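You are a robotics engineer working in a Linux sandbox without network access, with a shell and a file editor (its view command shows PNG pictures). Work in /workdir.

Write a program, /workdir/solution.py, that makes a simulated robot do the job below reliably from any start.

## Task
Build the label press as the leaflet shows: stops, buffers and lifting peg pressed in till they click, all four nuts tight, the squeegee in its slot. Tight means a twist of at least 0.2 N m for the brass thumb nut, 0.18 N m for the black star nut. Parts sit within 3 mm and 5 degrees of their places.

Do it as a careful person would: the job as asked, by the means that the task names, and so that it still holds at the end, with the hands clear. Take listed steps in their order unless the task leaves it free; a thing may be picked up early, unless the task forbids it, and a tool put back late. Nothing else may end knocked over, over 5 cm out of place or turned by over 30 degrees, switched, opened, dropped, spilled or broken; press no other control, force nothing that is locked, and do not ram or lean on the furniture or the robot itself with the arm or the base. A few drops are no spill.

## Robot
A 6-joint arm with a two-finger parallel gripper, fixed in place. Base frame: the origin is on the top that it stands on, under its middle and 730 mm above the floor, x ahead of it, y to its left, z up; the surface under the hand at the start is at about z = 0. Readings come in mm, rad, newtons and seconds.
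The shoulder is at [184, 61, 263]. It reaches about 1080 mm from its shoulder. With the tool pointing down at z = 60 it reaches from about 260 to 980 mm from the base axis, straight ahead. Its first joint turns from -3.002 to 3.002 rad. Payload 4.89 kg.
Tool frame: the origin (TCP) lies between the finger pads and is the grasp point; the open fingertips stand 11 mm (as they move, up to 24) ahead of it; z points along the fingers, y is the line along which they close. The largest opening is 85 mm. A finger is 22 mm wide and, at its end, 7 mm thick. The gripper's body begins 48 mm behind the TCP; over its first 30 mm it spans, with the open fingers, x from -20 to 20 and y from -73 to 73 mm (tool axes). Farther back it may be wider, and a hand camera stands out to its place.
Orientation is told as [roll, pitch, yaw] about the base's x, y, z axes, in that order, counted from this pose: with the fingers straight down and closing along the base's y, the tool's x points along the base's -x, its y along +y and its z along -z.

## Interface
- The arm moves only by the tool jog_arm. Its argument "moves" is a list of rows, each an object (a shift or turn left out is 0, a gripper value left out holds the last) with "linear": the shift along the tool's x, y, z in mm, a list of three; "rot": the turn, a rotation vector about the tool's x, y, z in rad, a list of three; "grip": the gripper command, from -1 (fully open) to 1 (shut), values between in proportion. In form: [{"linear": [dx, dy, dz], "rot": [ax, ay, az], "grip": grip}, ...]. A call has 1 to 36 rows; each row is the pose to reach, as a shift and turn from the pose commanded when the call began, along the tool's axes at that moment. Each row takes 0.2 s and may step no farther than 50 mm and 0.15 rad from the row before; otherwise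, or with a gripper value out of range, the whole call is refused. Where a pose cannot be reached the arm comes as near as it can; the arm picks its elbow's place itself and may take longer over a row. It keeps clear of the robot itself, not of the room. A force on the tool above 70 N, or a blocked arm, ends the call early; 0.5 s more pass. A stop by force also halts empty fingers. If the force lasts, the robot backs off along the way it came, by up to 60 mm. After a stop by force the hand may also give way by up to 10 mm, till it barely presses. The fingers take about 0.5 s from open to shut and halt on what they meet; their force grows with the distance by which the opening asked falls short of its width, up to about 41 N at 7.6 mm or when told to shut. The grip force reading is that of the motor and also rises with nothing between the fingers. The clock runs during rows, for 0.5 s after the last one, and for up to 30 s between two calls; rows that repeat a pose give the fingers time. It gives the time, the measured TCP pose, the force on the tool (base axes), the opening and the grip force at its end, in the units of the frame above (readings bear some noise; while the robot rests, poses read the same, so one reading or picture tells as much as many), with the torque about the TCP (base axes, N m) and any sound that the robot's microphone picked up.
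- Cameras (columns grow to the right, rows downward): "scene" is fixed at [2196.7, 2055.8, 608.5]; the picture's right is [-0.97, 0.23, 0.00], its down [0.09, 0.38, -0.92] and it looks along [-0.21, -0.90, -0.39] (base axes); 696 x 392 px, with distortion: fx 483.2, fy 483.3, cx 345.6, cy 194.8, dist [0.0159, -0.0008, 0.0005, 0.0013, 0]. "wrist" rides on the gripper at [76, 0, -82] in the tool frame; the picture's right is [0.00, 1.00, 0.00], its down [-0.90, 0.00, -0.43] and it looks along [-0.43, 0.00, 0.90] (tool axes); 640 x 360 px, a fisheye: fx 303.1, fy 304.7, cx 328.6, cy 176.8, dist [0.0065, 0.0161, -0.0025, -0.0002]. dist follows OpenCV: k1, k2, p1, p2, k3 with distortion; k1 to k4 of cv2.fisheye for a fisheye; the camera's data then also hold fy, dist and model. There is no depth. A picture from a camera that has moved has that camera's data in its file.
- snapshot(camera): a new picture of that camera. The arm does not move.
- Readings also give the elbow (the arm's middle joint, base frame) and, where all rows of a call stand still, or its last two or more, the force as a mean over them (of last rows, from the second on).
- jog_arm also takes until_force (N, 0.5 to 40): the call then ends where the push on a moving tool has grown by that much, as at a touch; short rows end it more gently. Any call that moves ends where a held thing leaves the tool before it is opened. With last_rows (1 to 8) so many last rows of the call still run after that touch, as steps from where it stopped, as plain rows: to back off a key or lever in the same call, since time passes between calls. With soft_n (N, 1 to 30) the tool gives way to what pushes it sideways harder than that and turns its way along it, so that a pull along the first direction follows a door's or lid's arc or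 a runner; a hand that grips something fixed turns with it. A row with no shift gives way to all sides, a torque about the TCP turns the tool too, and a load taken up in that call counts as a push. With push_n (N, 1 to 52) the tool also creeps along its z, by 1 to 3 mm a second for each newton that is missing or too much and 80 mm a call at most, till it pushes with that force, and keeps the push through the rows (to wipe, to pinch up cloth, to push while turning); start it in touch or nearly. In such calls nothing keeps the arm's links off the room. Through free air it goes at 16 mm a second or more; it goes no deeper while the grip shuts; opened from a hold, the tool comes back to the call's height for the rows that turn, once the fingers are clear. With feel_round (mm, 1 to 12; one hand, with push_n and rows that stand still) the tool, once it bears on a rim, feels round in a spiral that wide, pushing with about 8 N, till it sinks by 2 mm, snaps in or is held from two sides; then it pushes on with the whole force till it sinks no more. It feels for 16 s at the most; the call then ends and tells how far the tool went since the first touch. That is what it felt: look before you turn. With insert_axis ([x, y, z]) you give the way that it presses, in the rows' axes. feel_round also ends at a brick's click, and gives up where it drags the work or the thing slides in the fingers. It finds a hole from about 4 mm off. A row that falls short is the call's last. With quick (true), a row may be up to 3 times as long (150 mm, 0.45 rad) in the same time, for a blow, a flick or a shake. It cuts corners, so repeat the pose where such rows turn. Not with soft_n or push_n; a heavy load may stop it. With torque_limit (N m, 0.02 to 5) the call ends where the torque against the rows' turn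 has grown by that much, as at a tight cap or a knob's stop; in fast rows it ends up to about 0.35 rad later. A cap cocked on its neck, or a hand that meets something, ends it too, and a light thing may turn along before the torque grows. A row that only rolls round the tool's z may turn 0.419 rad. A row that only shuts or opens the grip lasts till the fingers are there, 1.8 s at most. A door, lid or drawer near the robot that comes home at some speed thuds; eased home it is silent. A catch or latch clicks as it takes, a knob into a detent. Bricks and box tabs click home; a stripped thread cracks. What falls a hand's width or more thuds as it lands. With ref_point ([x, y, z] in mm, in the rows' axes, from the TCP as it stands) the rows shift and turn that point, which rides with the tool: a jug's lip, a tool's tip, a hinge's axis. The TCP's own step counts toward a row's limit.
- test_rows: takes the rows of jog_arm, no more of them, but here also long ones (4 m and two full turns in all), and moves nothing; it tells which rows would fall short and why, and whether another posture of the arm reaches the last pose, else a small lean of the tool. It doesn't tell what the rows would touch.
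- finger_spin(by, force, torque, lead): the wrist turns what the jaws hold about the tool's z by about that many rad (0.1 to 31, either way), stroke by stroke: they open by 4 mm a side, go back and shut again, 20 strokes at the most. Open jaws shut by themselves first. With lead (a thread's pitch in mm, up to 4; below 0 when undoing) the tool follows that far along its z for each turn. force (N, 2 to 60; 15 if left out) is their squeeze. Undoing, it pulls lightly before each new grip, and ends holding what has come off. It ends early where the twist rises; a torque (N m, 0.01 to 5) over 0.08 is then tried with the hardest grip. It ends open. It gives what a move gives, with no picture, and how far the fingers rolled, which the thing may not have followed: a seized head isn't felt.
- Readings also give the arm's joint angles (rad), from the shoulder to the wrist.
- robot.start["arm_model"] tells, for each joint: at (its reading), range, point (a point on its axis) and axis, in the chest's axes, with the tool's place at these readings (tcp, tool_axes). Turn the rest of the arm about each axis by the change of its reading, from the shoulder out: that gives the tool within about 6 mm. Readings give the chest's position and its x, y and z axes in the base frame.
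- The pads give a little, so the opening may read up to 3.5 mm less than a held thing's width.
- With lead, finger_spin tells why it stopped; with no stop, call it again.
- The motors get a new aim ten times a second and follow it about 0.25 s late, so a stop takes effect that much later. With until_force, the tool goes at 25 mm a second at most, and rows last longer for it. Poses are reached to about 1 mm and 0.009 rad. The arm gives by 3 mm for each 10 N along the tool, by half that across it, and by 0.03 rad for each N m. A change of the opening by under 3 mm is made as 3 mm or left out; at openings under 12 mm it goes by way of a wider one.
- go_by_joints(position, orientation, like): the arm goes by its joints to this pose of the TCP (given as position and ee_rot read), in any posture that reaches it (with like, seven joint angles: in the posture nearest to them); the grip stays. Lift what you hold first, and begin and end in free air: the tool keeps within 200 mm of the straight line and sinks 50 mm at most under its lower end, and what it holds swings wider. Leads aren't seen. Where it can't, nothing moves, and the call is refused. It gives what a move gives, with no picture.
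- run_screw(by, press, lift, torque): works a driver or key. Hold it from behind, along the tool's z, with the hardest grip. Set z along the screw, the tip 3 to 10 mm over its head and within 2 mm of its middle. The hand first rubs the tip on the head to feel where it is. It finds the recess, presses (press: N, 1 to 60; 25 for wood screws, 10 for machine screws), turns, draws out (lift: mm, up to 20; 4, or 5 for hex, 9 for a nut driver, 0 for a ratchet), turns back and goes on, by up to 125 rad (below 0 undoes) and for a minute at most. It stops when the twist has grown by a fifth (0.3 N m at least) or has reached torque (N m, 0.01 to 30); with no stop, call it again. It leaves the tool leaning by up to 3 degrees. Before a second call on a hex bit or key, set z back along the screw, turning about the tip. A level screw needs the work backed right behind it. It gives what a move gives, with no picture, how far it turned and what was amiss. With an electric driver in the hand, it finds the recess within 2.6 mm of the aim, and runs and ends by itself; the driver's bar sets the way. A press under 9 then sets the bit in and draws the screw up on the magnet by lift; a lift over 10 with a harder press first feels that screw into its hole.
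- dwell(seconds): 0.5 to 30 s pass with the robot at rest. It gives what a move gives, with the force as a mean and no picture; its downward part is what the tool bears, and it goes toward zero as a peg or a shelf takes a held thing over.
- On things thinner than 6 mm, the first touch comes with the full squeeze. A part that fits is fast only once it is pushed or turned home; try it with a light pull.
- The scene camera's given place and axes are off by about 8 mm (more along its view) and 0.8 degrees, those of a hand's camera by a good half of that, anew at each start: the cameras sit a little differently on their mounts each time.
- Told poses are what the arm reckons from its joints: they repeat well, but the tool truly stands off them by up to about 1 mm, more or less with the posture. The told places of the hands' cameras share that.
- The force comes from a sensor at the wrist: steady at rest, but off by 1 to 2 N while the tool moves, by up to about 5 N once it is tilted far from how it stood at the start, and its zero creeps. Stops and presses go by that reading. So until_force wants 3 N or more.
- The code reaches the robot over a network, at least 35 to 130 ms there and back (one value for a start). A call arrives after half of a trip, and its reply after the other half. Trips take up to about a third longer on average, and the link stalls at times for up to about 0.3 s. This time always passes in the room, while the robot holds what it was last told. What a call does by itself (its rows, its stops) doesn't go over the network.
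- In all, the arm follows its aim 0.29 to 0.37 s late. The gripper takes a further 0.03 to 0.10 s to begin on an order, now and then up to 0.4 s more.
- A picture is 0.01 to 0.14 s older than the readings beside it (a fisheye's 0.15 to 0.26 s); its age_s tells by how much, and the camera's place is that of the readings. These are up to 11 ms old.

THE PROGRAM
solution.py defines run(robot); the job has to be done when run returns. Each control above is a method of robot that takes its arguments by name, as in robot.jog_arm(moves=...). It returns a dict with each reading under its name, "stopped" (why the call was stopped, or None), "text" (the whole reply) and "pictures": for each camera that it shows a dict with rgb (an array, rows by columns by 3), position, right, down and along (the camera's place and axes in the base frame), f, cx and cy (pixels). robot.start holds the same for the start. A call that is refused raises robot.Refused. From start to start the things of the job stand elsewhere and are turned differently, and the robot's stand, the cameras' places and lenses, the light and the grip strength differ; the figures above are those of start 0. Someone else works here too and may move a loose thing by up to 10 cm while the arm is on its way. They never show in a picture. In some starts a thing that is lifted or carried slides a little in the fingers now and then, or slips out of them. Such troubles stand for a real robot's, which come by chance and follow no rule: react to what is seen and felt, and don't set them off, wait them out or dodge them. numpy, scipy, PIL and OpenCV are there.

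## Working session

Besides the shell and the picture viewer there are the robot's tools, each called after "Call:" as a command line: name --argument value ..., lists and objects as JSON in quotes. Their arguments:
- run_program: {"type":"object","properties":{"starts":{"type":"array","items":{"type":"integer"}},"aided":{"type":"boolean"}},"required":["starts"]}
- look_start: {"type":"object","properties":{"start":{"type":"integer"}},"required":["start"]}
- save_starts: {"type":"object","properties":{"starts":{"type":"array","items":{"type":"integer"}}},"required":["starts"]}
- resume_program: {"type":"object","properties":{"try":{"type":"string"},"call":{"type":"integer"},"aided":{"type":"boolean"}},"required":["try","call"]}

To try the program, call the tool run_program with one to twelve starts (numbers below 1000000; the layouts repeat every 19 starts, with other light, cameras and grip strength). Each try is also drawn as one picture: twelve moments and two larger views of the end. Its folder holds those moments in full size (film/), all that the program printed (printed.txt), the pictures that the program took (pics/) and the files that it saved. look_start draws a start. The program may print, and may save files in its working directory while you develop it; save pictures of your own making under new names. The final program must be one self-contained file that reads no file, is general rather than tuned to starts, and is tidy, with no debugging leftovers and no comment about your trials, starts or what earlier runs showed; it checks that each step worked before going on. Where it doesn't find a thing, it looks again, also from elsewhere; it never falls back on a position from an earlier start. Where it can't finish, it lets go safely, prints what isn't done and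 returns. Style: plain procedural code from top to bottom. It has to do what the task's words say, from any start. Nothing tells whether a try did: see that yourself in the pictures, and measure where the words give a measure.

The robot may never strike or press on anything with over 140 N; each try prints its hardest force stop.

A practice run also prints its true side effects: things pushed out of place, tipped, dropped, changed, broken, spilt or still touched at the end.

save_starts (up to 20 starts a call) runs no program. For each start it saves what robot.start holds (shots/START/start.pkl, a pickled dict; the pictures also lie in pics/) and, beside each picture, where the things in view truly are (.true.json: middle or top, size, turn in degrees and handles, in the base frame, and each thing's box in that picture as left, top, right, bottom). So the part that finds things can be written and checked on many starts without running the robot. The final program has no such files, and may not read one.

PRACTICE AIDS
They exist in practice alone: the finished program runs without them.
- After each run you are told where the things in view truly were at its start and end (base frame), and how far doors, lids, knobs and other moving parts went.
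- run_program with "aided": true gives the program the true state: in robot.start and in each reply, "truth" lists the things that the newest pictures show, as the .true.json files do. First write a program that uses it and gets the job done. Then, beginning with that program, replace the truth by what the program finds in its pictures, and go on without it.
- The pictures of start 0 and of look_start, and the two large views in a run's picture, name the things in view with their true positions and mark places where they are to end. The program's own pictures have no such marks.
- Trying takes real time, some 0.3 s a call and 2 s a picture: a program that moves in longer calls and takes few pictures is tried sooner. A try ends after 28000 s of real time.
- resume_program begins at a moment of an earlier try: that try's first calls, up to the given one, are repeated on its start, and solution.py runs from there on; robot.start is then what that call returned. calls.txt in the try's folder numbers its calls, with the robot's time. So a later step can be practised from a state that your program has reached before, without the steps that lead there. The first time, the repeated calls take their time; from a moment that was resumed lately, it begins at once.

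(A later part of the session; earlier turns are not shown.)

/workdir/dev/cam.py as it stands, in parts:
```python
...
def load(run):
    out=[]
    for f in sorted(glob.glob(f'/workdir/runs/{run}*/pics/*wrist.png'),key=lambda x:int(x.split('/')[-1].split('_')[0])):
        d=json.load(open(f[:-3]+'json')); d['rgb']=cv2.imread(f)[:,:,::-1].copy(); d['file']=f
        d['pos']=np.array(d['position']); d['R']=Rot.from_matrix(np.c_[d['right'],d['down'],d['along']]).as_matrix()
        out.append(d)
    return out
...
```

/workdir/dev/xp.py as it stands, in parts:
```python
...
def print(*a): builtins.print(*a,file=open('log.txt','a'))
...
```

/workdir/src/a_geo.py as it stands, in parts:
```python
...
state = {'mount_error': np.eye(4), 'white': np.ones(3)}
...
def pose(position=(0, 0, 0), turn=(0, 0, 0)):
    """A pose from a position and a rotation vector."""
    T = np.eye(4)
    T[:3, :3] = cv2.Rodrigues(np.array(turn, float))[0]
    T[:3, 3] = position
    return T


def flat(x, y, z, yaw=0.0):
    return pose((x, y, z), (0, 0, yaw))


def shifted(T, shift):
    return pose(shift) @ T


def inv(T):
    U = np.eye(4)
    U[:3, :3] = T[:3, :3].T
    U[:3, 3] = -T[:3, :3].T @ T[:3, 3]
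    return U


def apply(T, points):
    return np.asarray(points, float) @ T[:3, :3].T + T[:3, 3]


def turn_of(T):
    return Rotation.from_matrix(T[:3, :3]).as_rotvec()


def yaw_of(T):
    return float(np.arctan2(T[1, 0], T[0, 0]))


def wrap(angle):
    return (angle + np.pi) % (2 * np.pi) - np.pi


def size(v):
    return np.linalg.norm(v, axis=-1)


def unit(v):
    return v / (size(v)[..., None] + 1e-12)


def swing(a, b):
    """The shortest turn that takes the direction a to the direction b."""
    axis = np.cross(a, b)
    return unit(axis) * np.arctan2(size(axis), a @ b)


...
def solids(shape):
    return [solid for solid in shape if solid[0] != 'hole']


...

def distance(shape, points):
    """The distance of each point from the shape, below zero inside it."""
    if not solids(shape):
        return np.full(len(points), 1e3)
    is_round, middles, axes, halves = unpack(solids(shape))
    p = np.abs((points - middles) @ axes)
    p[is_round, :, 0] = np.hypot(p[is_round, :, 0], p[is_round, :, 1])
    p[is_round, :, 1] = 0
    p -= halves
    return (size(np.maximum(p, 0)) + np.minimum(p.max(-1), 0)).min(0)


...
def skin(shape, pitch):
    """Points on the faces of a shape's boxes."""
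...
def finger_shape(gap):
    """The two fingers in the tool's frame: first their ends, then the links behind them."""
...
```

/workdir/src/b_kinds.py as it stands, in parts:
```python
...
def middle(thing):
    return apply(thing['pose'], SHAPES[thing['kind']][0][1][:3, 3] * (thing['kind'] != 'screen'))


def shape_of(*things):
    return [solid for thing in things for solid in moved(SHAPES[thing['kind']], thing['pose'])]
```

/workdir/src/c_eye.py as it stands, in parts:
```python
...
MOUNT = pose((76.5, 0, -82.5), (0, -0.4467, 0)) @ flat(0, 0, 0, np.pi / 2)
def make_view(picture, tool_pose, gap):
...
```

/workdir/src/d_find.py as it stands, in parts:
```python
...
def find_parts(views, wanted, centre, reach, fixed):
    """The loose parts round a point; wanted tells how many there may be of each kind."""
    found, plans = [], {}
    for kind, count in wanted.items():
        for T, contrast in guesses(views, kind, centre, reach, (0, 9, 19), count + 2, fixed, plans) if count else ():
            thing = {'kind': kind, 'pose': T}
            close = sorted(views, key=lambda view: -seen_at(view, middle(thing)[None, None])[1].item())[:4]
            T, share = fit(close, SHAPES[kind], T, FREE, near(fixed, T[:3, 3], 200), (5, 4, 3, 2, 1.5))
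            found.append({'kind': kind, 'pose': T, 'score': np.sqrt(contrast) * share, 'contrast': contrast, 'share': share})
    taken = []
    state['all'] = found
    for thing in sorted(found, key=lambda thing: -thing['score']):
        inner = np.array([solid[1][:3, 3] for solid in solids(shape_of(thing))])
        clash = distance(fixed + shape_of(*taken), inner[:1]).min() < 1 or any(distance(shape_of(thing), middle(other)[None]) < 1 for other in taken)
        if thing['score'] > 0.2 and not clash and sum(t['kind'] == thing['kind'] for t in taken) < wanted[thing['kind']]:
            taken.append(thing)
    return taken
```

```bash
cd /workdir; python3 - <<'E'
p='src/a_geo.py'; s=open(p).read()
s=s.replace('''def distance(shape, points):
    """The distance of each point from the shape, below zero inside it."""
    if not solids(shape):
        return np.full(len(points), 1e3)
''','''def distances(shape, points):
    """For each solid and point, their distance; it is below zero inside the solid."""
    if not solids(shape):
        return np.full((1, len(points)), 1e3)
''').replace("return (size(np.maximum(p, 0)) + np.minimum(p.max(-1), 0)).min(0)","return size(np.maximum(p, 0)) + np.minimum(p.max(-1), 0)")
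open(p,'w').write(s)
p='src/d_find.py'; s=open(p).read()
s=s.replace("distance(fixed","distances(fixed").replace("distance(shape_of(thing), middle(other)[None]) < 1","distances(shape_of(thing), middle(other)[None]).min() < 1")
open(p,'w').write(s)
E
cat > src/e_arm.py <<'E'
from d_find import *
# ---------------------------------------------------------------- arm

DOWN = np.diag([-1.0, 1, -1, 1])
FOOT = np.array([60.0, 0, 263])


class Mishap(Exception):
    """A step went otherwise than planned."""


def arm_at(T):
    """With the tool at T: the last joint's angle and points along the arm's links, or None if T is out of reach."""
    along = T[:3, 2]
    wrist3 = T[:3, 3] - 242 * along
    dx, dy, _ = wrist3 - FOOT
    if np.hypot(dx, dy) < 200:
        return None
    heading = np.arctan2(dy, dx) - np.arcsin(134 / np.hypot(dx, dy))
    out, side = flat(0, 0, 0, heading)[:3, :2].T
    link = unit(np.cross(along, side))
    wrist2 = wrist3 - 100 * link
    wrist1 = wrist2 - 127 * side
    far, high = (wrist1 - FOOT) @ out, wrist1[2] - FOOT[2]
    span = np.hypot(far, high)
    roll = np.arctan2(np.cross(-link, T[:3, 0]) @ along, -link @ T[:3, 0])
    if not 165 < span < 790 or far < 20 or abs(roll) > 2.9:
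        return None
    rise = np.arctan2(high, far) + np.arccos((425 ** 2 + span ** 2 - 392 ** 2) / (2 * 425 * span))
    elbow = FOOT + 7 * side + 425 * (np.cos(rise) * out + np.sin(rise) * Z)
    joints = np.array([elbow, wrist1, wrist1 - 20 * side, wrist2, wrist3 + 10 * link, wrist3 - 20 * along, wrist3 + 100 * along])
    return roll, np.linspace(joints[:-1], joints[1:], 7).reshape(-1, 3)


def hand_pose(position, yaw, lean=0.0):
    """The tool with its fingers down, turned by yaw and leaning about the line along which they close."""
    return flat(*position, yaw) @ pose(turn=(0, lean, 0)) @ DOWN


def tool():
    reading = state['reading']
    return pose(reading['position'], Rotation.from_euler('xyz', reading['ee_rot']).as_rotvec()) @ DOWN


def call(control, **arguments):
    """Use one of the robot's controls; tells why it was stopped, or None."""
    state['reading'] = getattr(state['robot'], control)(**arguments)
    state['clicked'] = state.get('clicked') or 'snap' in state['reading']['text']
    return state['reading']['stopped']


def lean_and_yaw(T):
    """Split a tool's orientation into a lean, as a level rotation vector, and a yaw within the wrist's range."""
    lean, arm = swing(-Z, T[:3, 2]), arm_at(T)
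    expected = np.arctan2(T[1, 3], T[0, 3] - FOOT[0]) - 0.3 - (arm[0] if arm else 0)
    return lean, expected + wrap(yaw_of(pose(turn=-lean) @ T @ DOWN) - expected)


def path(stations, pace):
    """Poses along straight lines through the stations, at most pace apart."""
    poses = stations[:1]
    for start, end in zip(stations, stations[1:]):
        (lean0, yaw0), (lean1, yaw1) = lean_and_yaw(start), lean_and_yaw(end)
        shift, turn = end[:3, 3] - start[:3, 3], np.hypot(size(lean1 - lean0), yaw1 - yaw0)
        count = int(np.ceil(max(size(shift) / pace, turn / 0.135, 1)))
        poses += [pose(start[:3, 3] + t * shift, lean0 + t * (lean1 - lean0)) @ flat(0, 0, 0, yaw0 + t * (yaw1 - yaw0)) @ DOWN
                  for t in np.arange(1, count + 1) / count]
    return poses


def go(*targets, pace=45.0, rest=2, **options):
    """Move through the targets in straight lines; tells why the move was stopped, or None."""
    poses = path([tool(), *targets], pace)
    poses += poses[-1:] * rest
    for first in range(0, len(poses) - 1, 36):
        moves = [inv(poses[first]) @ T for T in poses[first + 1:first + 37]]
        if call('jog_arm', moves=[{'linear': M[:3, 3].tolist(), 'rot': turn_of(M).tolist()} for M in moves], **options):
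            return state['reading']['stopped']
    return None


def set_gap(gap):
    call('jog_arm', moves=[{'grip': float(np.clip(1 - gap / 42.5, -1, 1))}] * 2)
    return state['reading']['finger_gap']


def look():
    picture = state['robot'].snapshot(camera='wrist')['pictures']['wrist']
    return make_view(picture, tool(), state['reading']['finger_gap'])


def aimed(eye, point, yaw):
    """The tool's pose that puts the camera at eye, looking at a point."""
    T = pose(turn=swing(-Z, unit(point - eye))) @ hand_pose((0, 0, 0), yaw, 0.447)
    return shifted(T, eye - apply(T, MOUNT[:3, 3]))
E
cat > solution.py <<'E'
import sys; sys.path.insert(0,'/workdir/src')
from e_arm import *
import pickle,time
def run(robot):
    state['robot']=robot; state['reading']=robot.start
    T=tool(); go(shifted(T,(390-T[2,3])*Z)); go(hand_pose((480,-350,250),0)); T0=tool()
    rng=np.random.default_rng(1); out=[]; t0=time.time()
    while len(out)<500:
        az=rng.uniform(0,6.29); lean=rng.choice([0,.26,.52,.79,1.05,1.15])
        T=pose((rng.uniform(250,640),rng.uniform(-750,30) if rng.random()<.5 else rng.uniform(-280,30),rng.choice([25,40,90,150])),lean*np.array([np.cos(az),np.sin(az),0]))@hand_pose((0,0,0),rng.uniform(-3.14,3.14))
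        if arm_at(T) is None: continue
        P=path([T0,shifted(T,(0,0,150-T[2,3])),T],200)
        P=P[::-3][::-1]; P=[p for p in P if size(p[:3,3]-T0[:3,3])>1]
        moves=[inv(T0)@p for p in P]
        try: r=robot.test_rows(moves=[{'linear': M[:3, 3].tolist(), 'rot': turn_of(M).tolist()} for M in moves])
        except robot.Refused as e: r={'text':'refused '+str(e)}
        out.append((T,P,r['text']))
    pickle.dump(out,open('reach.pkl','wb')); print(time.time()-t0)
E
```

```text
(no output)
```

Call:
run_program --starts '[2]' --aided true

```text
start 2: the program ran to its end; ended at 53 s after 502 calls; force stops 0; side effects: none; picture: runs/017_start2/film.png
truly, at the start (base frame, mm): press base middle [467.0, -426.0, 26.0], turned -91.0 degrees; blue shim middle [417.0, -229.0, 20.0], turned 90.0 degrees; white bearing block middle [330.0, -194.0, 16.0], turned -180.0 degrees; keeper plate middle [417.0, -109.0, 21.0], turned 90.0 degrees; blue shim middle [417.0, -169.0, 20.0], turned 90.0 degrees; white bearing block middle [324.0, -107.0, 16.0], turned -67.0 degrees; keeper plate middle [417.0, -49.0, 21.0], turned 90.0 degrees; hinge bar middle [523.0, -728.0, 31.0], turned 91.0 degrees; label screen middle [346.0, -860.0, 18.0], turned -41.0 degrees; orange clamp strip middle [590.0, -727.0, 21.0], turned 91.0 degrees; small squeegee middle [387.0, -700.0, 38.0], turned -102.0 degrees; red lay stop middle [399.0, -265.0, 16.0], turned 172.0 degrees; red lay stop middle [531.0, -101.0, 16.0], turned 47.0 degrees; red lay stop middle [343.0, -247.0, 16.0], turned -163.0 degrees; black buffer middle [563.0, -160.0, 23.0], turned -65.0 degrees; black buffer middle [491.0, -109.0, 18.0], turned 70.0 degrees
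truly, at the end (base frame, mm): press base middle [467.0, -426.0, 26.0], turned -91.0 degrees; blue shim middle [417.0, -229.0, 20.0], turned 90.0 degrees; white bearing block middle [330.0, -194.0, 16.0], turned -180.0 degrees; keeper plate middle [417.0, -109.0, 21.0], turned 90.0 degrees; blue shim middle [417.0, -169.0, 20.0], turned 90.0 degrees; white bearing block middle [324.0, -107.0, 16.0], turned -67.0 degrees; keeper plate middle [417.0, -49.0, 21.0], turned 90.0 degrees; hinge bar middle [523.0, -728.0, 31.0], turned 91.0 degrees; label screen middle [346.0, -860.0, 18.0], turned -41.0 degrees; orange clamp strip middle [590.0, -727.0, 21.0], turned 91.0 degrees; small squeegee middle [387.0, -700.0, 38.0], turned -102.0 degrees; red lay stop middle [399.0, -265.0, 16.0], turned 172.0 degrees; red lay stop middle [531.0, -101.0, 16.0], turned 47.0 degrees; red lay stop middle [343.0, -247.0, 16.0], turned -163.0 degrees; black buffer middle [563.0, -160.0, 23.0], turned -65.0 degrees; black buffer middle [491.0, -109.0, 18.0], turned 70.0 degrees
53.823970079422
```

```bash
cd /workdir/dev; cat > r1.py <<'E'
import sys; sys.path.insert(0,'/workdir/src')
from e_arm import *
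import pickle,collections
np.set_printoptions(precision=2,suppress=True,linewidth=200)
R=pickle.load(open('../runs/017_start2/reach.pkl','rb'))
bad=[r for r in R if 'every row is in reach' not in r[2]]
print(len(bad))
for T,P,t in bad[:45]:
    roll,pts=arm_at(T); J=pts.reshape(7,6,3); w1=J[0,1]; 
    hand=apply(T,skin(HAND_BODY,20)); fore=np.linspace(J[0,0],w1,30)
    print(T[:3,3].round(),T[:3,2],'roll %.2f span %.0f'%(roll,size(w1-FOOT)),'hand-fore %.0f'%size(hand[:,None]-fore).min(),[arm_at(p) is not None for p in P].count(False),len(P),t.replace('\n',' ')[:170])
E
python3 r1.py
```

```text
89
[ 543. -372.   40.] [-0.68  0.2  -0.7 ] roll 2.64 span 686 hand-fore 122 0 9 would fall short: row 9 (row 9: joint 6 at its end (1 is at the shoulder); short by 13.0 mm and 0.681 rad; another posture of the arm reaches the last pose)
[ 461. -625.   90.] [ 0.  0. -1.] roll 2.15 span 634 hand-fore 156 0 9 would fall short: row 9 (row 9: joint 6 at its end (1 is at the shoulder); short by 13.0 mm and 1.065 rad; another posture of the arm reaches the last pose)
[ 429. -250.   90.] [-0.21  0.84 -0.5 ] roll 2.89 span 554 hand-fore 163 0 11 would fall short: row 9, 10, 11 (row 9: joint 6 at its end (1 is at the shoulder); short by 3.0 mm and 0.995 rad; another posture of the arm reaches the last pose)
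[ 480. -225.   40.] [ 0.53  0.69 -0.5 ] roll 2.10 span 397 hand-fore 209 0 10 would fall short: row 9, 10 (row 9: joint 6 at its end (1 is at the shoulder); short by 3.0 mm and 0.977 rad; another posture of the arm reaches the last pose)
[ 397. -231.   25.] [ 0.82 -0.28 -0.5 ] roll -0.99 span 187 hand-fore 200 1 4 would fall short: row 4 (row 4: the arm would meet the robot's body; short by 143.0 mm and 0.227 rad; no clear posture reaches the last pose from here; it does with the t
[559. -95. 150.] [ 0.16  0.9  -0.41] roll 2.40 span 487 hand-fore 211 0 10 would fall short: row 9, 10 (row 9: joint 6 at its end (1 is at the shoulder); short by 3.0 mm and 0.82 rad; another posture of the arm reaches the last pose)
[ 340. -159.   40.] [-0.84  0.35 -0.41] roll 2.78 span 484 hand-fore 119 0 9 would fall short: row 9 (row 9: joint 6 at its end (1 is at the shoulder); short by 12.0 mm and 0.593 rad; another posture of the arm reaches the last pose)
[ 453. -441.   90.] [ 0.62 -0.61 -0.5 ] roll 2.49 span 333 hand-fore 181 0 10 would fall short: row 9, 10 (row 9: joint 6 at its end (1 is at the shoulder); short by 4.0 mm and 0.942 rad; another posture of the arm reaches the last pose)
[ 332. -275.   40.] [ 0.91 -0.01 -0.41] roll -1.01 span 175 hand-fore 218 0 5 would fall short: row 5 (row 5: the arm would meet the robot's body; short by 19.0 mm and 0.035 rad; no clear posture reaches the last pose from here; it does with the to
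[ 513. -231.   25.] [-0.19  0.89 -0.41] roll 2.27 span 615 hand-fore 185 0 10 would fall short: row 9, 10 (row 9: joint 6 at its end (1 is at the shoulder); short by 3.0 mm and 1.204 rad; another posture of the arm reaches the last pose)
[ 325. -140.   25.] [-0.14  0.48 -0.87] roll 2.33 span 283 hand-fore 165 0 9 would fall short: row 8, 9 (row 8: joint 6 at its end (1 is at the shoulder); short by 7.0 mm and 1.257 rad; another posture of the arm reaches the last pose)
[ 314. -699.   90.] [ 0.62 -0.34 -0.7 ] roll 1.90 span 521 hand-fore 199 0 9 would fall short: row 9 (row 9: joint 6 at its end (1 is at the shoulder); short by 15.0 mm and 1.187 rad; another posture of the arm reaches the last pose)
[ 564. -225.   25.] [ 0.91 -0.02 -0.41] roll -1.41 span 344 hand-fore 207 0 4 would fall short: row 4 (row 4: the arm would meet the robot's body; short by 67.0 mm and 0.122 rad; no clear posture reaches the last pose from here; it does with the to
[ 462. -654.   40.] [ 0.  0. -1.] roll 2.16 span 657 hand-fore 156 0 9 would fall short: row 9 (row 9: joint 6 at its end (1 is at the shoulder); short by 21.0 mm and 1.047 rad; another posture of the arm reaches the last pose)
[ 353. -525.   40.] [ 0.57  0.71 -0.41] roll 2.61 span 652 hand-fore 199 0 12 would fall short: row 9, 10, 11, 12 (row 9: joint 6 at its end (1 is at the shoulder); short by 6.0 mm and 1.187 rad; another posture of the arm reaches the last pose)
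[ 371. -167.   25.] [-0.09  0.7  -0.7 ] roll 2.70 span 382 hand-fore 167 0 11 would fall short: row 9, 10, 11 (row 9: joint 6 at its end (1 is at the shoulder); short by 5.0 mm and 1.187 rad; another posture of the arm reaches the last pose)
[ 414. -619.   90.] [ 0.88  0.24 -0.41] roll 2.84 span 593 hand-fore 222 0 13 would fall short: row 9, 10, 11, 12, 13 (row 9: joint 6 at its end (1 is at the shoulder); short by 5.0 mm and 1.134 rad; another posture of the arm reaches the last pose
[ 409. -382.   90.] [ 0.56  0.66 -0.5 ] roll 2.19 span 503 hand-fore 204 0 11 would fall short: row 9, 10, 11 (row 9: joint 6 at its end (1 is at the shoulder); short by 4.0 mm and 1.222 rad; another posture of the arm reaches the last pose)
[ 279. -680.   25.] [-0.23  0.12 -0.97] roll 2.82 span 649 hand-fore 126 0 11 would fall short: row 9, 10, 11 (row 9: joint 6 at its end (1 is at the shoulder); short by 8.0 mm and 1.047 rad; another posture of the arm reaches the last pose)
[496. -53. 150.] [ 0.68  0.61 -0.41] roll 2.90 span 222 hand-fore 222 0 12 would fall short: row 9, 10, 11, 12 (row 9: joint 6 at its end (1 is at the shoulder); short by 4.0 mm and 0.873 rad; another posture of the arm reaches the last pose)
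[ 328. -275.   25.] [ 0.91  0.06 -0.41] roll 1.89 span 199 hand-fore 214 0 12 would fall short: row 9, 10, 11, 12 (row 9: joint 6 at its end (1 is at the shoulder); short by 5.0 mm and 1.222 rad; no clear posture reaches the last pose from here; it
[288. -35.  40.] [-0.49  0.1  -0.87] roll 2.64 span 239 hand-fore 133 0 9 would fall short: row 9 (row 9: the arm would meet the robot's body; short by 72.0 mm and 3.578 rad; another posture of the arm reaches the last pose)
[ 264. -715.   90.] [-0.79 -0.35 -0.5 ] roll 2.75 span 636 hand-fore 78 0 11 would fall short: row 9, 10, 11 (row 9: joint 6 at its end (1 is at the shoulder); short by 7.0 mm and 0.838 rad; another posture of the arm reaches the last pose)
[ 586. -195.   90.] [-0.21 -0.84 -0.5 ] roll -1.79 span 464 hand-fore 67 0 6 would fall short: row 6 (row 6: the arm would meet the robot's body; short by 28.0 mm and 0.087 rad; no clear posture reaches the last pose from here; it does with the to
[569. -38.  90.] [-0.71  0.57 -0.41] roll 2.74 span 649 hand-fore 163 0 10 would fall short: row 10 (row 10: joint 6 at its end (1 is at the shoulder); short by 6.0 mm and 0.559 rad; another posture of the arm reaches the last pose)
[ 254. -290.  150.] [ 0.15  0.9  -0.41] roll 2.19 span 479 hand-fore 171 0 11 would fall short: row 9, 10, 11 (row 9: joint 6 at its end (1 is at the shoulder); short by 8.0 mm and 1.623 rad; another posture of the arm reaches the last pose)
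[ 344. -298.  150.] [-0.22  0.89 -0.41] roll 1.87 span 563 hand-fore 157 0 9 would fall short: row 9 (row 9: joint 6 at its end (1 is at the shoulder); short by 5.0 mm and 1.501 rad; another posture of the arm reaches the last pose)
[ 375. -154.   90.] [ 0.34 -0.85 -0.41] roll 1.42 span 213 hand-fore 44 1 7 would fall short: row 7 (row 7: the arm would meet the robot's body; short by 70.0 mm and 0.262 rad; another posture of the arm reaches the last pose)
[ 486. -583.   25.] [ 0.1  -0.49 -0.87] roll 2.45 span 518 hand-fore 142 0 10 would fall short: row 9, 10 (row 9: joint 6 at its end (1 is at the shoulder); short by 6.0 mm and 0.96 rad; another posture of the arm reaches the last pose)
[ 588. -112.   25.] [ 0.  0. -1.] roll 2.88 span 423 hand-fore 142 0 9 would fall short: row 9 (row 9: joint 6 at its end (1 is at the shoulder); short by 7.0 mm and 0.332 rad; another posture of the arm reaches the last pose)
[ 331. -373.   40.] [ 0.39  0.31 -0.87] roll 1.82 span 368 hand-fore 180 0 9 would fall short: row 9 (row 9: joint 6 at its end (1 is at the shoulder); short by 25.0 mm and 1.274 rad; another posture of the arm reaches the last pose)
[ 545. -112.   25.] [ 0.79 -0.46 -0.41] roll -0.00 span 319 hand-fore 114 0 4 would fall short: row 4 (row 4: joint 4 at its end (1 is at the shoulder); short by 10.0 mm and 0.017 rad; no clear posture reaches the last pose from here; it does with 
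[ 446. -216.   25.] [ 0.61 -0.37 -0.7 ] roll 1.40 span 210 hand-fore 165 0 7 would fall short: row 7 (row 7: the arm would meet the robot's body; short by 38.0 mm and 0.07 rad; no clear posture reaches the last pose from here; it does with the too
[ 307. -219.   40.] [-0.08 -0.91 -0.41] roll 2.69 span 249 hand-fore 22 0 10 would fall short: row 9, 10 (row 9: the arm would meet the robot's body; short by 23.0 mm and 5.498 rad; no clear posture reaches the last pose from here; it does with th
[ 636. -385.  150.] [ 0.18  0.18 -0.97] roll 2.30 span 584 hand-fore 176 0 9 would fall short: row 9 (row 9: joint 6 at its end (1 is at the shoulder); short by 2.0 mm and 0.89 rad; another posture of the arm reaches the last pose)
[ 410. -115.   90.] [ 0.23 -0.44 -0.87] roll 2.73 span 171 hand-fore 122 0 9 would fall short: row 9 (row 9: joint 6 at its end (1 is at the shoulder); short by 5.0 mm and 0.419 rad; another posture of the arm reaches the last pose)
[ 264. -254.   25.] [-0.28 -0.65 -0.7 ] roll -1.87 span 194 hand-fore 79 0 4 would fall short: row 4 (row 4: the arm would meet the robot's body; short by 9.0 mm and 0.017 rad; no clear posture reaches the last pose from here; it does with the too
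[ 585. -219.  150.] [ 0.46 -0.19 -0.87] roll 2.60 span 344 hand-fore 161 0 9 would fall short: row 9 (row 9: joint 6 at its end (1 is at the shoulder); short by 1.0 mm and 0.576 rad; another posture of the arm reaches the last pose)
[ 408. -646.  150.] [-0.15 -0.21 -0.97] roll 2.76 span 607 hand-fore 126 0 11 would fall short: row 9, 10, 11 (row 9: joint 6 at its end (1 is at the shoulder); short by 7.0 mm and 1.065 rad; another posture of the arm reaches the last pose)
[ 571. -248.   25.] [ 0.48  0.13 -0.87] roll 2.50 span 370 hand-fore 189 0 9 would fall short: row 9 (row 9: joint 6 at its end (1 is at the shoulder); short by 14.0 mm and 0.628 rad; another posture of the arm reaches the last pose)
[ 604. -480.   90.] [-0.32 -0.86 -0.41] roll -2.01 span 592 hand-fore 66 0 5 would fall short: row 5 (row 5: the arm would meet the robot's body; short by 42.0 mm and 0.14 rad; no clear posture reaches the last pose from here; it does with the too
[ 516. -463.   40.] [-0.61 -0.62 -0.5 ] roll -1.98 span 576 hand-fore 69 0 5 would fall short: row 5 (row 5: the arm would meet the robot's body; short by 56.0 mm and 0.122 rad; no clear posture reaches the last pose from here; it does with the to
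[479.   2.  25.] [ 0.77 -0.39 -0.5 ] roll -2.51 span 260 hand-fore 69 2 7 would fall short: row 7 (row 7: the arm would meet the robot's body; short by 117.0 mm and 0.209 rad; another posture of the arm reaches the last pose)
[ 509. -172.   90.] [ 0.23  0.11 -0.97] roll 2.50 span 325 hand-fore 172 0 9 would fall short: row 9 (row 9: joint 6 at its end (1 is at the shoulder); short by 8.0 mm and 0.698 rad; another posture of the arm reaches the last pose)
[417.  -7.  25.] [ 0.55 -0.73 -0.41] roll -0.88 span 277 hand-fore 18 1 4 would fall short: row 4 (row 4: the arm would meet the robot's body; short by 106.0 mm and 0.157 rad; another posture of the arm reaches the last pose)
```

```bash
cd /workdir/dev; cat > r1.py <<'E'
import sys; sys.path.insert(0,'/workdir/src')
from e_arm import *
import pickle,collections
np.set_printoptions(precision=2,suppress=True,linewidth=200)
R=pickle.load(open('../runs/017_start2/reach.pkl','rb'))
rows=[]
for T,P,t in R:
    if 'joint 6' in t or max(size(turn_of(inv(hand_pose((0,0,0),0))@p)) for p in P)>2.8 and 'every' not in t: continue
    roll,pts=arm_at(T); J=pts.reshape(7,6,3); el=J[0,0]; w1=J[0,1]; w2=J[0,3]; w3=T[:3,3]-242*T[:3,2]
    hand=apply(T,skin(HAND_BODY+finger_shape(30),20)); fore=np.linspace(el,w1,30); link=unit(w3-w2); side=unit(w2-w1)
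    f=unit(w1-el); j4=np.arctan2(np.cross(f,link)@side,f@link)
    col=np.hypot(*(w1-FOOT)[:2])
    upper=np.linspace(FOOT+138*side,el+131*side,30); wr=np.r_[np.linspace(w2,w3,8),np.linspace(w3,w3+150*T[:3,2],8)]
    rows.append(('every' in t,size(hand[:,None]-fore).min(),j4,col,w1[2],size(w1-FOOT),size(wr[:,None]-upper).min(),size(wr[:,None]-fore).min(),T[2,2],t[25:70]))
for r in rows:
    if not r[0]: print(np.array(r[1:-1]),r[-1])
A=np.array([r[1:-1] for r in rows if r[0]]); print(len(A)); print(np.percentile(A,[0,1,3,10,50,97,100],axis=0))
print(A[(A[:,0]<95)|(A[:,2]<215)|(A[:,1]<-2)])
E
python3 r1.py
```

```text
[199.79   3.12  81.87  94.67 187.18 126.05 127.    -0.5 ] row 4: the arm would meet the robot's body; s
[218.05  -1.34 161.48 195.56 174.99 161.37 127.    -0.41] row 5: the arm would meet the robot's body; s
[207.27  -2.76 268.2   47.98 343.75 251.65 127.    -0.41] row 4: the arm would meet the robot's body; s
[ 66.67  -1.09 461.38 214.62 463.91 366.17 118.36  -0.5 ] row 6: the arm would meet the robot's body; s
[ 44.07   2.99 142.71 104.99 212.92 132.94  85.42  -0.41] row 7: the arm would meet the robot's body; s
[113.78   3.06 221.25  32.6  319.43 204.06 126.85  -0.41] row 4: joint 4 at its end (1 is at the should
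[164.71  -2.89 161.74 128.33 210.47 166.59 127.    -0.7 ] row 7: the arm would meet the robot's body; s
[ 79.12  -2.47 162.49 157.03 193.99 178.44 127.    -0.7 ] row 4: the arm would meet the robot's body; s
[ 65.91  -1.53 578.49 139.54 591.52 392.02 116.54  -0.41] row 5: the arm would meet the robot's body; s
[ 68.68  -0.8  569.54 178.37 575.79 392.02 118.88  -0.5 ] row 5: the arm would meet the robot's body; s
[ 69.45   2.98 161.4   59.73 259.55 162.93 118.46  -0.5 ] row 7: the arm would meet the robot's body; s
[ 18.48  -3.03 178.01  50.92 276.88 194.17  85.06  -0.41] row 4: the arm would meet the robot's body; s
[ 20.01   2.99 121.09  70.45 227.46 143.03  85.85  -0.5 ] row 4: the arm would meet the robot's body; s
[ 48.57  -2.76 172.72  91.21 243.6  200.15 102.7   -0.5 ] row 7: the arm would meet the robot's body; s
[115.3    2.96  94.59 124.55 167.68  99.39 127.    -0.7 ] row 3: the arm would meet the robot's body; s
[ 94.55   2.8  123.83  58.99 238.65 137.39 127.    -0.5 ] row 5: the arm would meet the robot's body; s
[195.15  -3.02 216.58  56.95 298.94 207.24 127.    -0.41] row 8: the arm would meet the robot's body; s
[ 63.26   0.06 743.24 293.73 743.87 392.02 115.77  -0.41] row 6: the arm would meet the robot's body; s
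[ 41.75  -3.06 155.81  75.1  244.1  172.29  94.65  -0.5 ] row 4: the arm would meet the robot's body; s
[ 68.39  -1.69 184.66 180.97 202.06 185.7  119.06  -0.5 ] row 8: the arm would meet the robot's body; s
411
[[ 21.73  -2.83 117.44  32.58 166.32 153.42 107.67  -1.  ]
 [ 34.27  -2.74 158.37  57.4  171.98 158.67 120.01  -1.  ]
 [ 56.04  -2.49 173.19  82.46 191.85 174.04 123.03  -1.  ]
 [ 86.26  -1.87 237.64 195.8  244.03 219.95 127.    -1.  ]
 [141.53  -0.79 429.67 282.   433.26 350.35 127.    -0.87]
 [212.03   0.49 719.14 392.   724.43 392.02 127.    -0.41]
 [224.85   0.82 778.75 409.69 779.37 392.02 127.    -0.41]]
[[ 73.55  -0.65 605.98 355.59 613.01 392.02 127.    -0.87]
 [ 82.34  -2.6  319.18  82.49 366.68 276.44 127.    -0.5 ]
 [216.57  -2.09 391.81  89.77 428.4  344.41 127.    -0.5 ]
 [124.01  -1.11 178.15 367.53 206.55 189.65 127.    -0.97]
 [ 89.89  -0.32 289.21 289.22 290.4  259.17 127.    -0.5 ]
 [ 29.94  -1.57 369.89 221.14 372.25 317.26 113.91  -0.41]
 [ 92.37  -1.94 565.06 132.86 579.85 368.28 127.    -0.5 ]
 [ 84.62  -0.46 550.1  328.49 553.98 390.7  127.    -0.87]
 [162.92  -1.23 170.91 280.8  171.83 158.53 127.    -0.97]
 [195.81  -2.16 256.86 154.51 278.83 250.18 127.    -0.7 ]
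 [184.05  -2.62 401.53  50.21 454.43 301.11 127.    -0.41]
 [ 67.42   0.23 718.37 231.83 719.04 392.02 127.    -0.5 ]
 [147.14  -1.59 165.17 299.04 169.05 155.98 127.    -0.97]
 [141.66  -0.82 180.75 392.   222.06 203.07 127.    -1.  ]
 [143.83  -0.8  161.37 392.   206.59 189.69 127.    -1.  ]
 [183.97  -2.17 300.91 198.12 307.83 272.48 127.    -0.7 ]
 [ 44.23  -0.14 550.39 212.44 552.71 390.58 126.11  -0.41]
 [ 83.95  -0.33 366.9  264.42 366.9  313.8  127.    -0.41]
 [ 90.58   0.38 692.99 344.79 697.8  392.02 127.    -0.5 ]
 [ 90.8   -0.49 329.33 363.02 344.19 298.67 127.    -0.7 ]
 [ 80.5   -2.17 562.92  53.12 600.77 345.67 127.    -0.41]
 [117.94  -0.88 174.82 382.2  211.59 194.01 127.    -0.97]
 [102.93  -2.64 323.76 159.69 339.84 260.9  127.    -0.41]
 [114.12  -2.21 280.61 198.41 287.95 257.29 127.    -0.7 ]
 [108.64  -0.72 150.27 374.97 187.4  172.51 127.    -0.87]
 [151.46  -0.8  161.31 392.   206.55 189.65 127.    -1.  ]
 [123.89  -1.17 195.13 291.74 197.24 181.36 127.    -0.97]
 [ 76.06   0.32 619.66 329.97 623.27 392.02 127.    -0.41]
 [162.89  -0.93 158.23 377.54 195.33 179.65 127.    -0.97]
 [ 69.47  -2.46 384.34  46.87 440.94 312.13 122.19  -0.41]
 [ 58.82   0.17 595.56 224.36 596.81 392.02 127.    -0.41]
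 [ 54.13  -0.98 195.83 294.85 198.4  182.41 127.    -0.7 ]
 [ 86.97   0.14 584.11 289.03 584.69 392.02 127.    -0.5 ]
 [179.6   -1.89 192.69 262.53 192.69 177.27 127.    -0.87]
 [149.06  -0.71 117.44 392.   174.45 160.88 127.    -1.  ]
 [121.31  -1.88 189.58 236.04 191.48 176.18 127.    -0.97]
 [ 76.64  -1.74 421.06 219.16 423.34 347.01 124.21  -0.5 ]
 [ 83.52  -0.15 582.53 257.97 582.55 392.02 127.    -0.7 ]
 [ 98.49  -2.06 434.29 142.82 450.61 351.91 127.    -0.7 ]
 [179.1   -2.79 299.74  61.45 361.2  257.38 127.    -0.5 ]
 [152.28  -1.39 201.08 282.   201.97 185.62 127.    -1.  ]
 [200.65  -2.76 296.3   57.25 360.73 259.45 127.    -0.41]
 [121.31  -2.65 345.22  76.06 392.58 281.64 127.    -0.5 ]
 [147.4   -1.21 136.27 358.36 166.32 153.42 127.    -0.97]
 [ 46.86   0.   512.25 269.23 512.29 382.8  127.    -0.41]
 [119.2   -2.22 182.49 258.56 182.55 168.15 127.    -0.7 ]
 [164.5   -0.79 194.45 389.41 231.93 211.64 127.    -0.97]
 [ 91.67  -0.06 508.3  285.25 508.79 381.83 127.    -0.5 ]
 [170.86  -2.41 437.61 158.8  449.85 318.58 127.    -0.41]
 [167.37  -1.24 188.75 320.21 197.23 181.35 127.    -0.97]
 [100.49  -1.31 185.44 339.12 200.46 184.26 127.    -0.87]
 [ 85.05  -0.41 497.42 388.19 512.93 382.98 127.    -0.87]
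 [145.77  -2.48 489.37  32.58 540.91 318.79 127.    -0.41]
 [ 73.8   -0.14 616.06 253.84 616.13 392.02 127.    -0.7 ]
 [ 78.36  -0.65 338.07 381.6  358.27 308.22 127.    -0.87]
 [160.82  -2.58 351.68 124.38 378.01 282.16 127.    -0.5 ]
 [216.75  -2.11 365.65  73.95 411.63 338.23 127.    -0.41]
 [150.81  -2.51 159.69 185.33 177.58 163.69 127.    -0.87]
 [184.6   -1.23 199.74 344.22 215.62 197.5  127.    -0.87]
 [ 92.86  -2.49 383.15  65.24 431.18 306.99 127.    -0.5 ]
 [ 90.39  -2.75 296.57  77.59 349.76 255.38 127.    -0.5 ]
 [140.94  -0.85 212.02 392.   248.18 225.21 127.    -1.  ]
 [133.87  -1.89 171.64 238.61 173.37 159.91 127.    -0.97]
 [ 86.97  -0.05 470.11 225.16 471.63 369.26 127.    -0.41]
 [ 64.85  -0.16 589.52 312.98 591.64 392.02 127.    -0.7 ]
 [ 41.55  -1.02 307.67 191.75 315.81 278.41 122.84  -0.5 ]
 [ 86.18  -2.32 233.75 147.87 260.56 235.48 127.    -0.7 ]
 [ 55.67  -1.14 216.11 237.01 217.67 199.27 127.    -0.7 ]
 [ 71.98   0.65 771.19 292.23 771.74 392.02 127.    -0.5 ]
 [ 77.52  -0.11 456.39 242.79 456.84 363.09 127.    -0.5 ]
 [ 89.93   0.37 739.31 236.6  739.78 392.02 127.    -0.5 ]
 [111.89  -1.72 205.4  243.98 206.28 189.41 127.    -0.97]
 [ 52.13  -0.66 437.18 293.34 438.24 354.54 127.    -0.7 ]
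 [195.66  -1.17 167.03 253.46 167.31 154.34 127.    -0.7 ]
 [ 89.57  -1.33 302.6  258.29 302.64 268.65 127.    -0.7 ]
 [ 65.3   -2.17 312.37 142.31 334.87 292.15 127.    -0.7 ]
 [ 73.97  -0.7  484.25 366.54 495.19 377.75 127.    -0.87]
 [ 33.65  -0.1  582.11 197.39 585.8  392.02 126.07  -0.41]
 [145.58  -2.47 298.98 124.51 329.49 272.94 127.    -0.7 ]
 [ 60.19  -1.19 567.31 131.44 582.36 392.02 118.66  -0.5 ]
 [141.23  -1.43 176.11 282.   177.13 163.29 127.    -1.  ]
 [ 65.13  -2.83 172.5  142.1  210.65 173.12 107.67  -0.5 ]
 [ 39.88  -0.03 648.07 211.86 650.08 392.02 127.    -0.5 ]
 [ 55.03   0.28 616.08 273.81 616.17 392.02 127.    -0.41]
 [ 74.21  -2.   357.98 102.94 392.13 329.55 121.96  -0.5 ]
 [ 86.26   0.19 470.42 335.18 475.93 370.96 127.    -0.41]
 [ 63.99  -1.89 453.17 185.77 459.7  364.33 120.3   -0.41]
 [ 93.    -0.42 582.1  272.24 582.18 392.02 127.    -0.87]
 [ 61.72  -0.13 528.42 312.64 530.75 387.11 120.57  -0.41]
 [157.87  -2.05 616.42  58.75 649.38 356.92 127.    -0.5 ]
 [ 27.72  -0.75 277.15 310.67 281.22 252.09 121.51  -0.5 ]
 [140.96  -1.51 182.27 267.   182.31 167.94 127.    -1.  ]
 [ 56.93  -2.76 248.67 163.66 267.78 214.02 120.98  -0.41]
 [ 67.67  -0.87 354.77 207.49 359.09 308.78 123.02  -0.5 ]
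 [161.79  -0.53 205.11 349.29 222.53 203.48 127.    -0.87]
 [ 21.73  -0.36 412.98 308.7  415.5  342.77 119.15  -0.41]
 [141.12  -1.14 151.54 332.   166.51 153.6  127.    -1.  ]
 [ 91.75  -0.47 514.81 299.07 516.07 383.83 127.    -0.7 ]
 [ 89.79   0.36 671.24 271.99 671.3  392.02 127.    -0.41]
 [ 76.    -1.87 439.49  98.33 469.32 368.34 123.03  -0.5 ]
 [212.37  -2.54 264.95  82.44 320.63 261.59 127.    -0.5 ]
 [ 22.52  -1.95 264.69 180.24 277.32 248.96 119.98  -0.5 ]]
```

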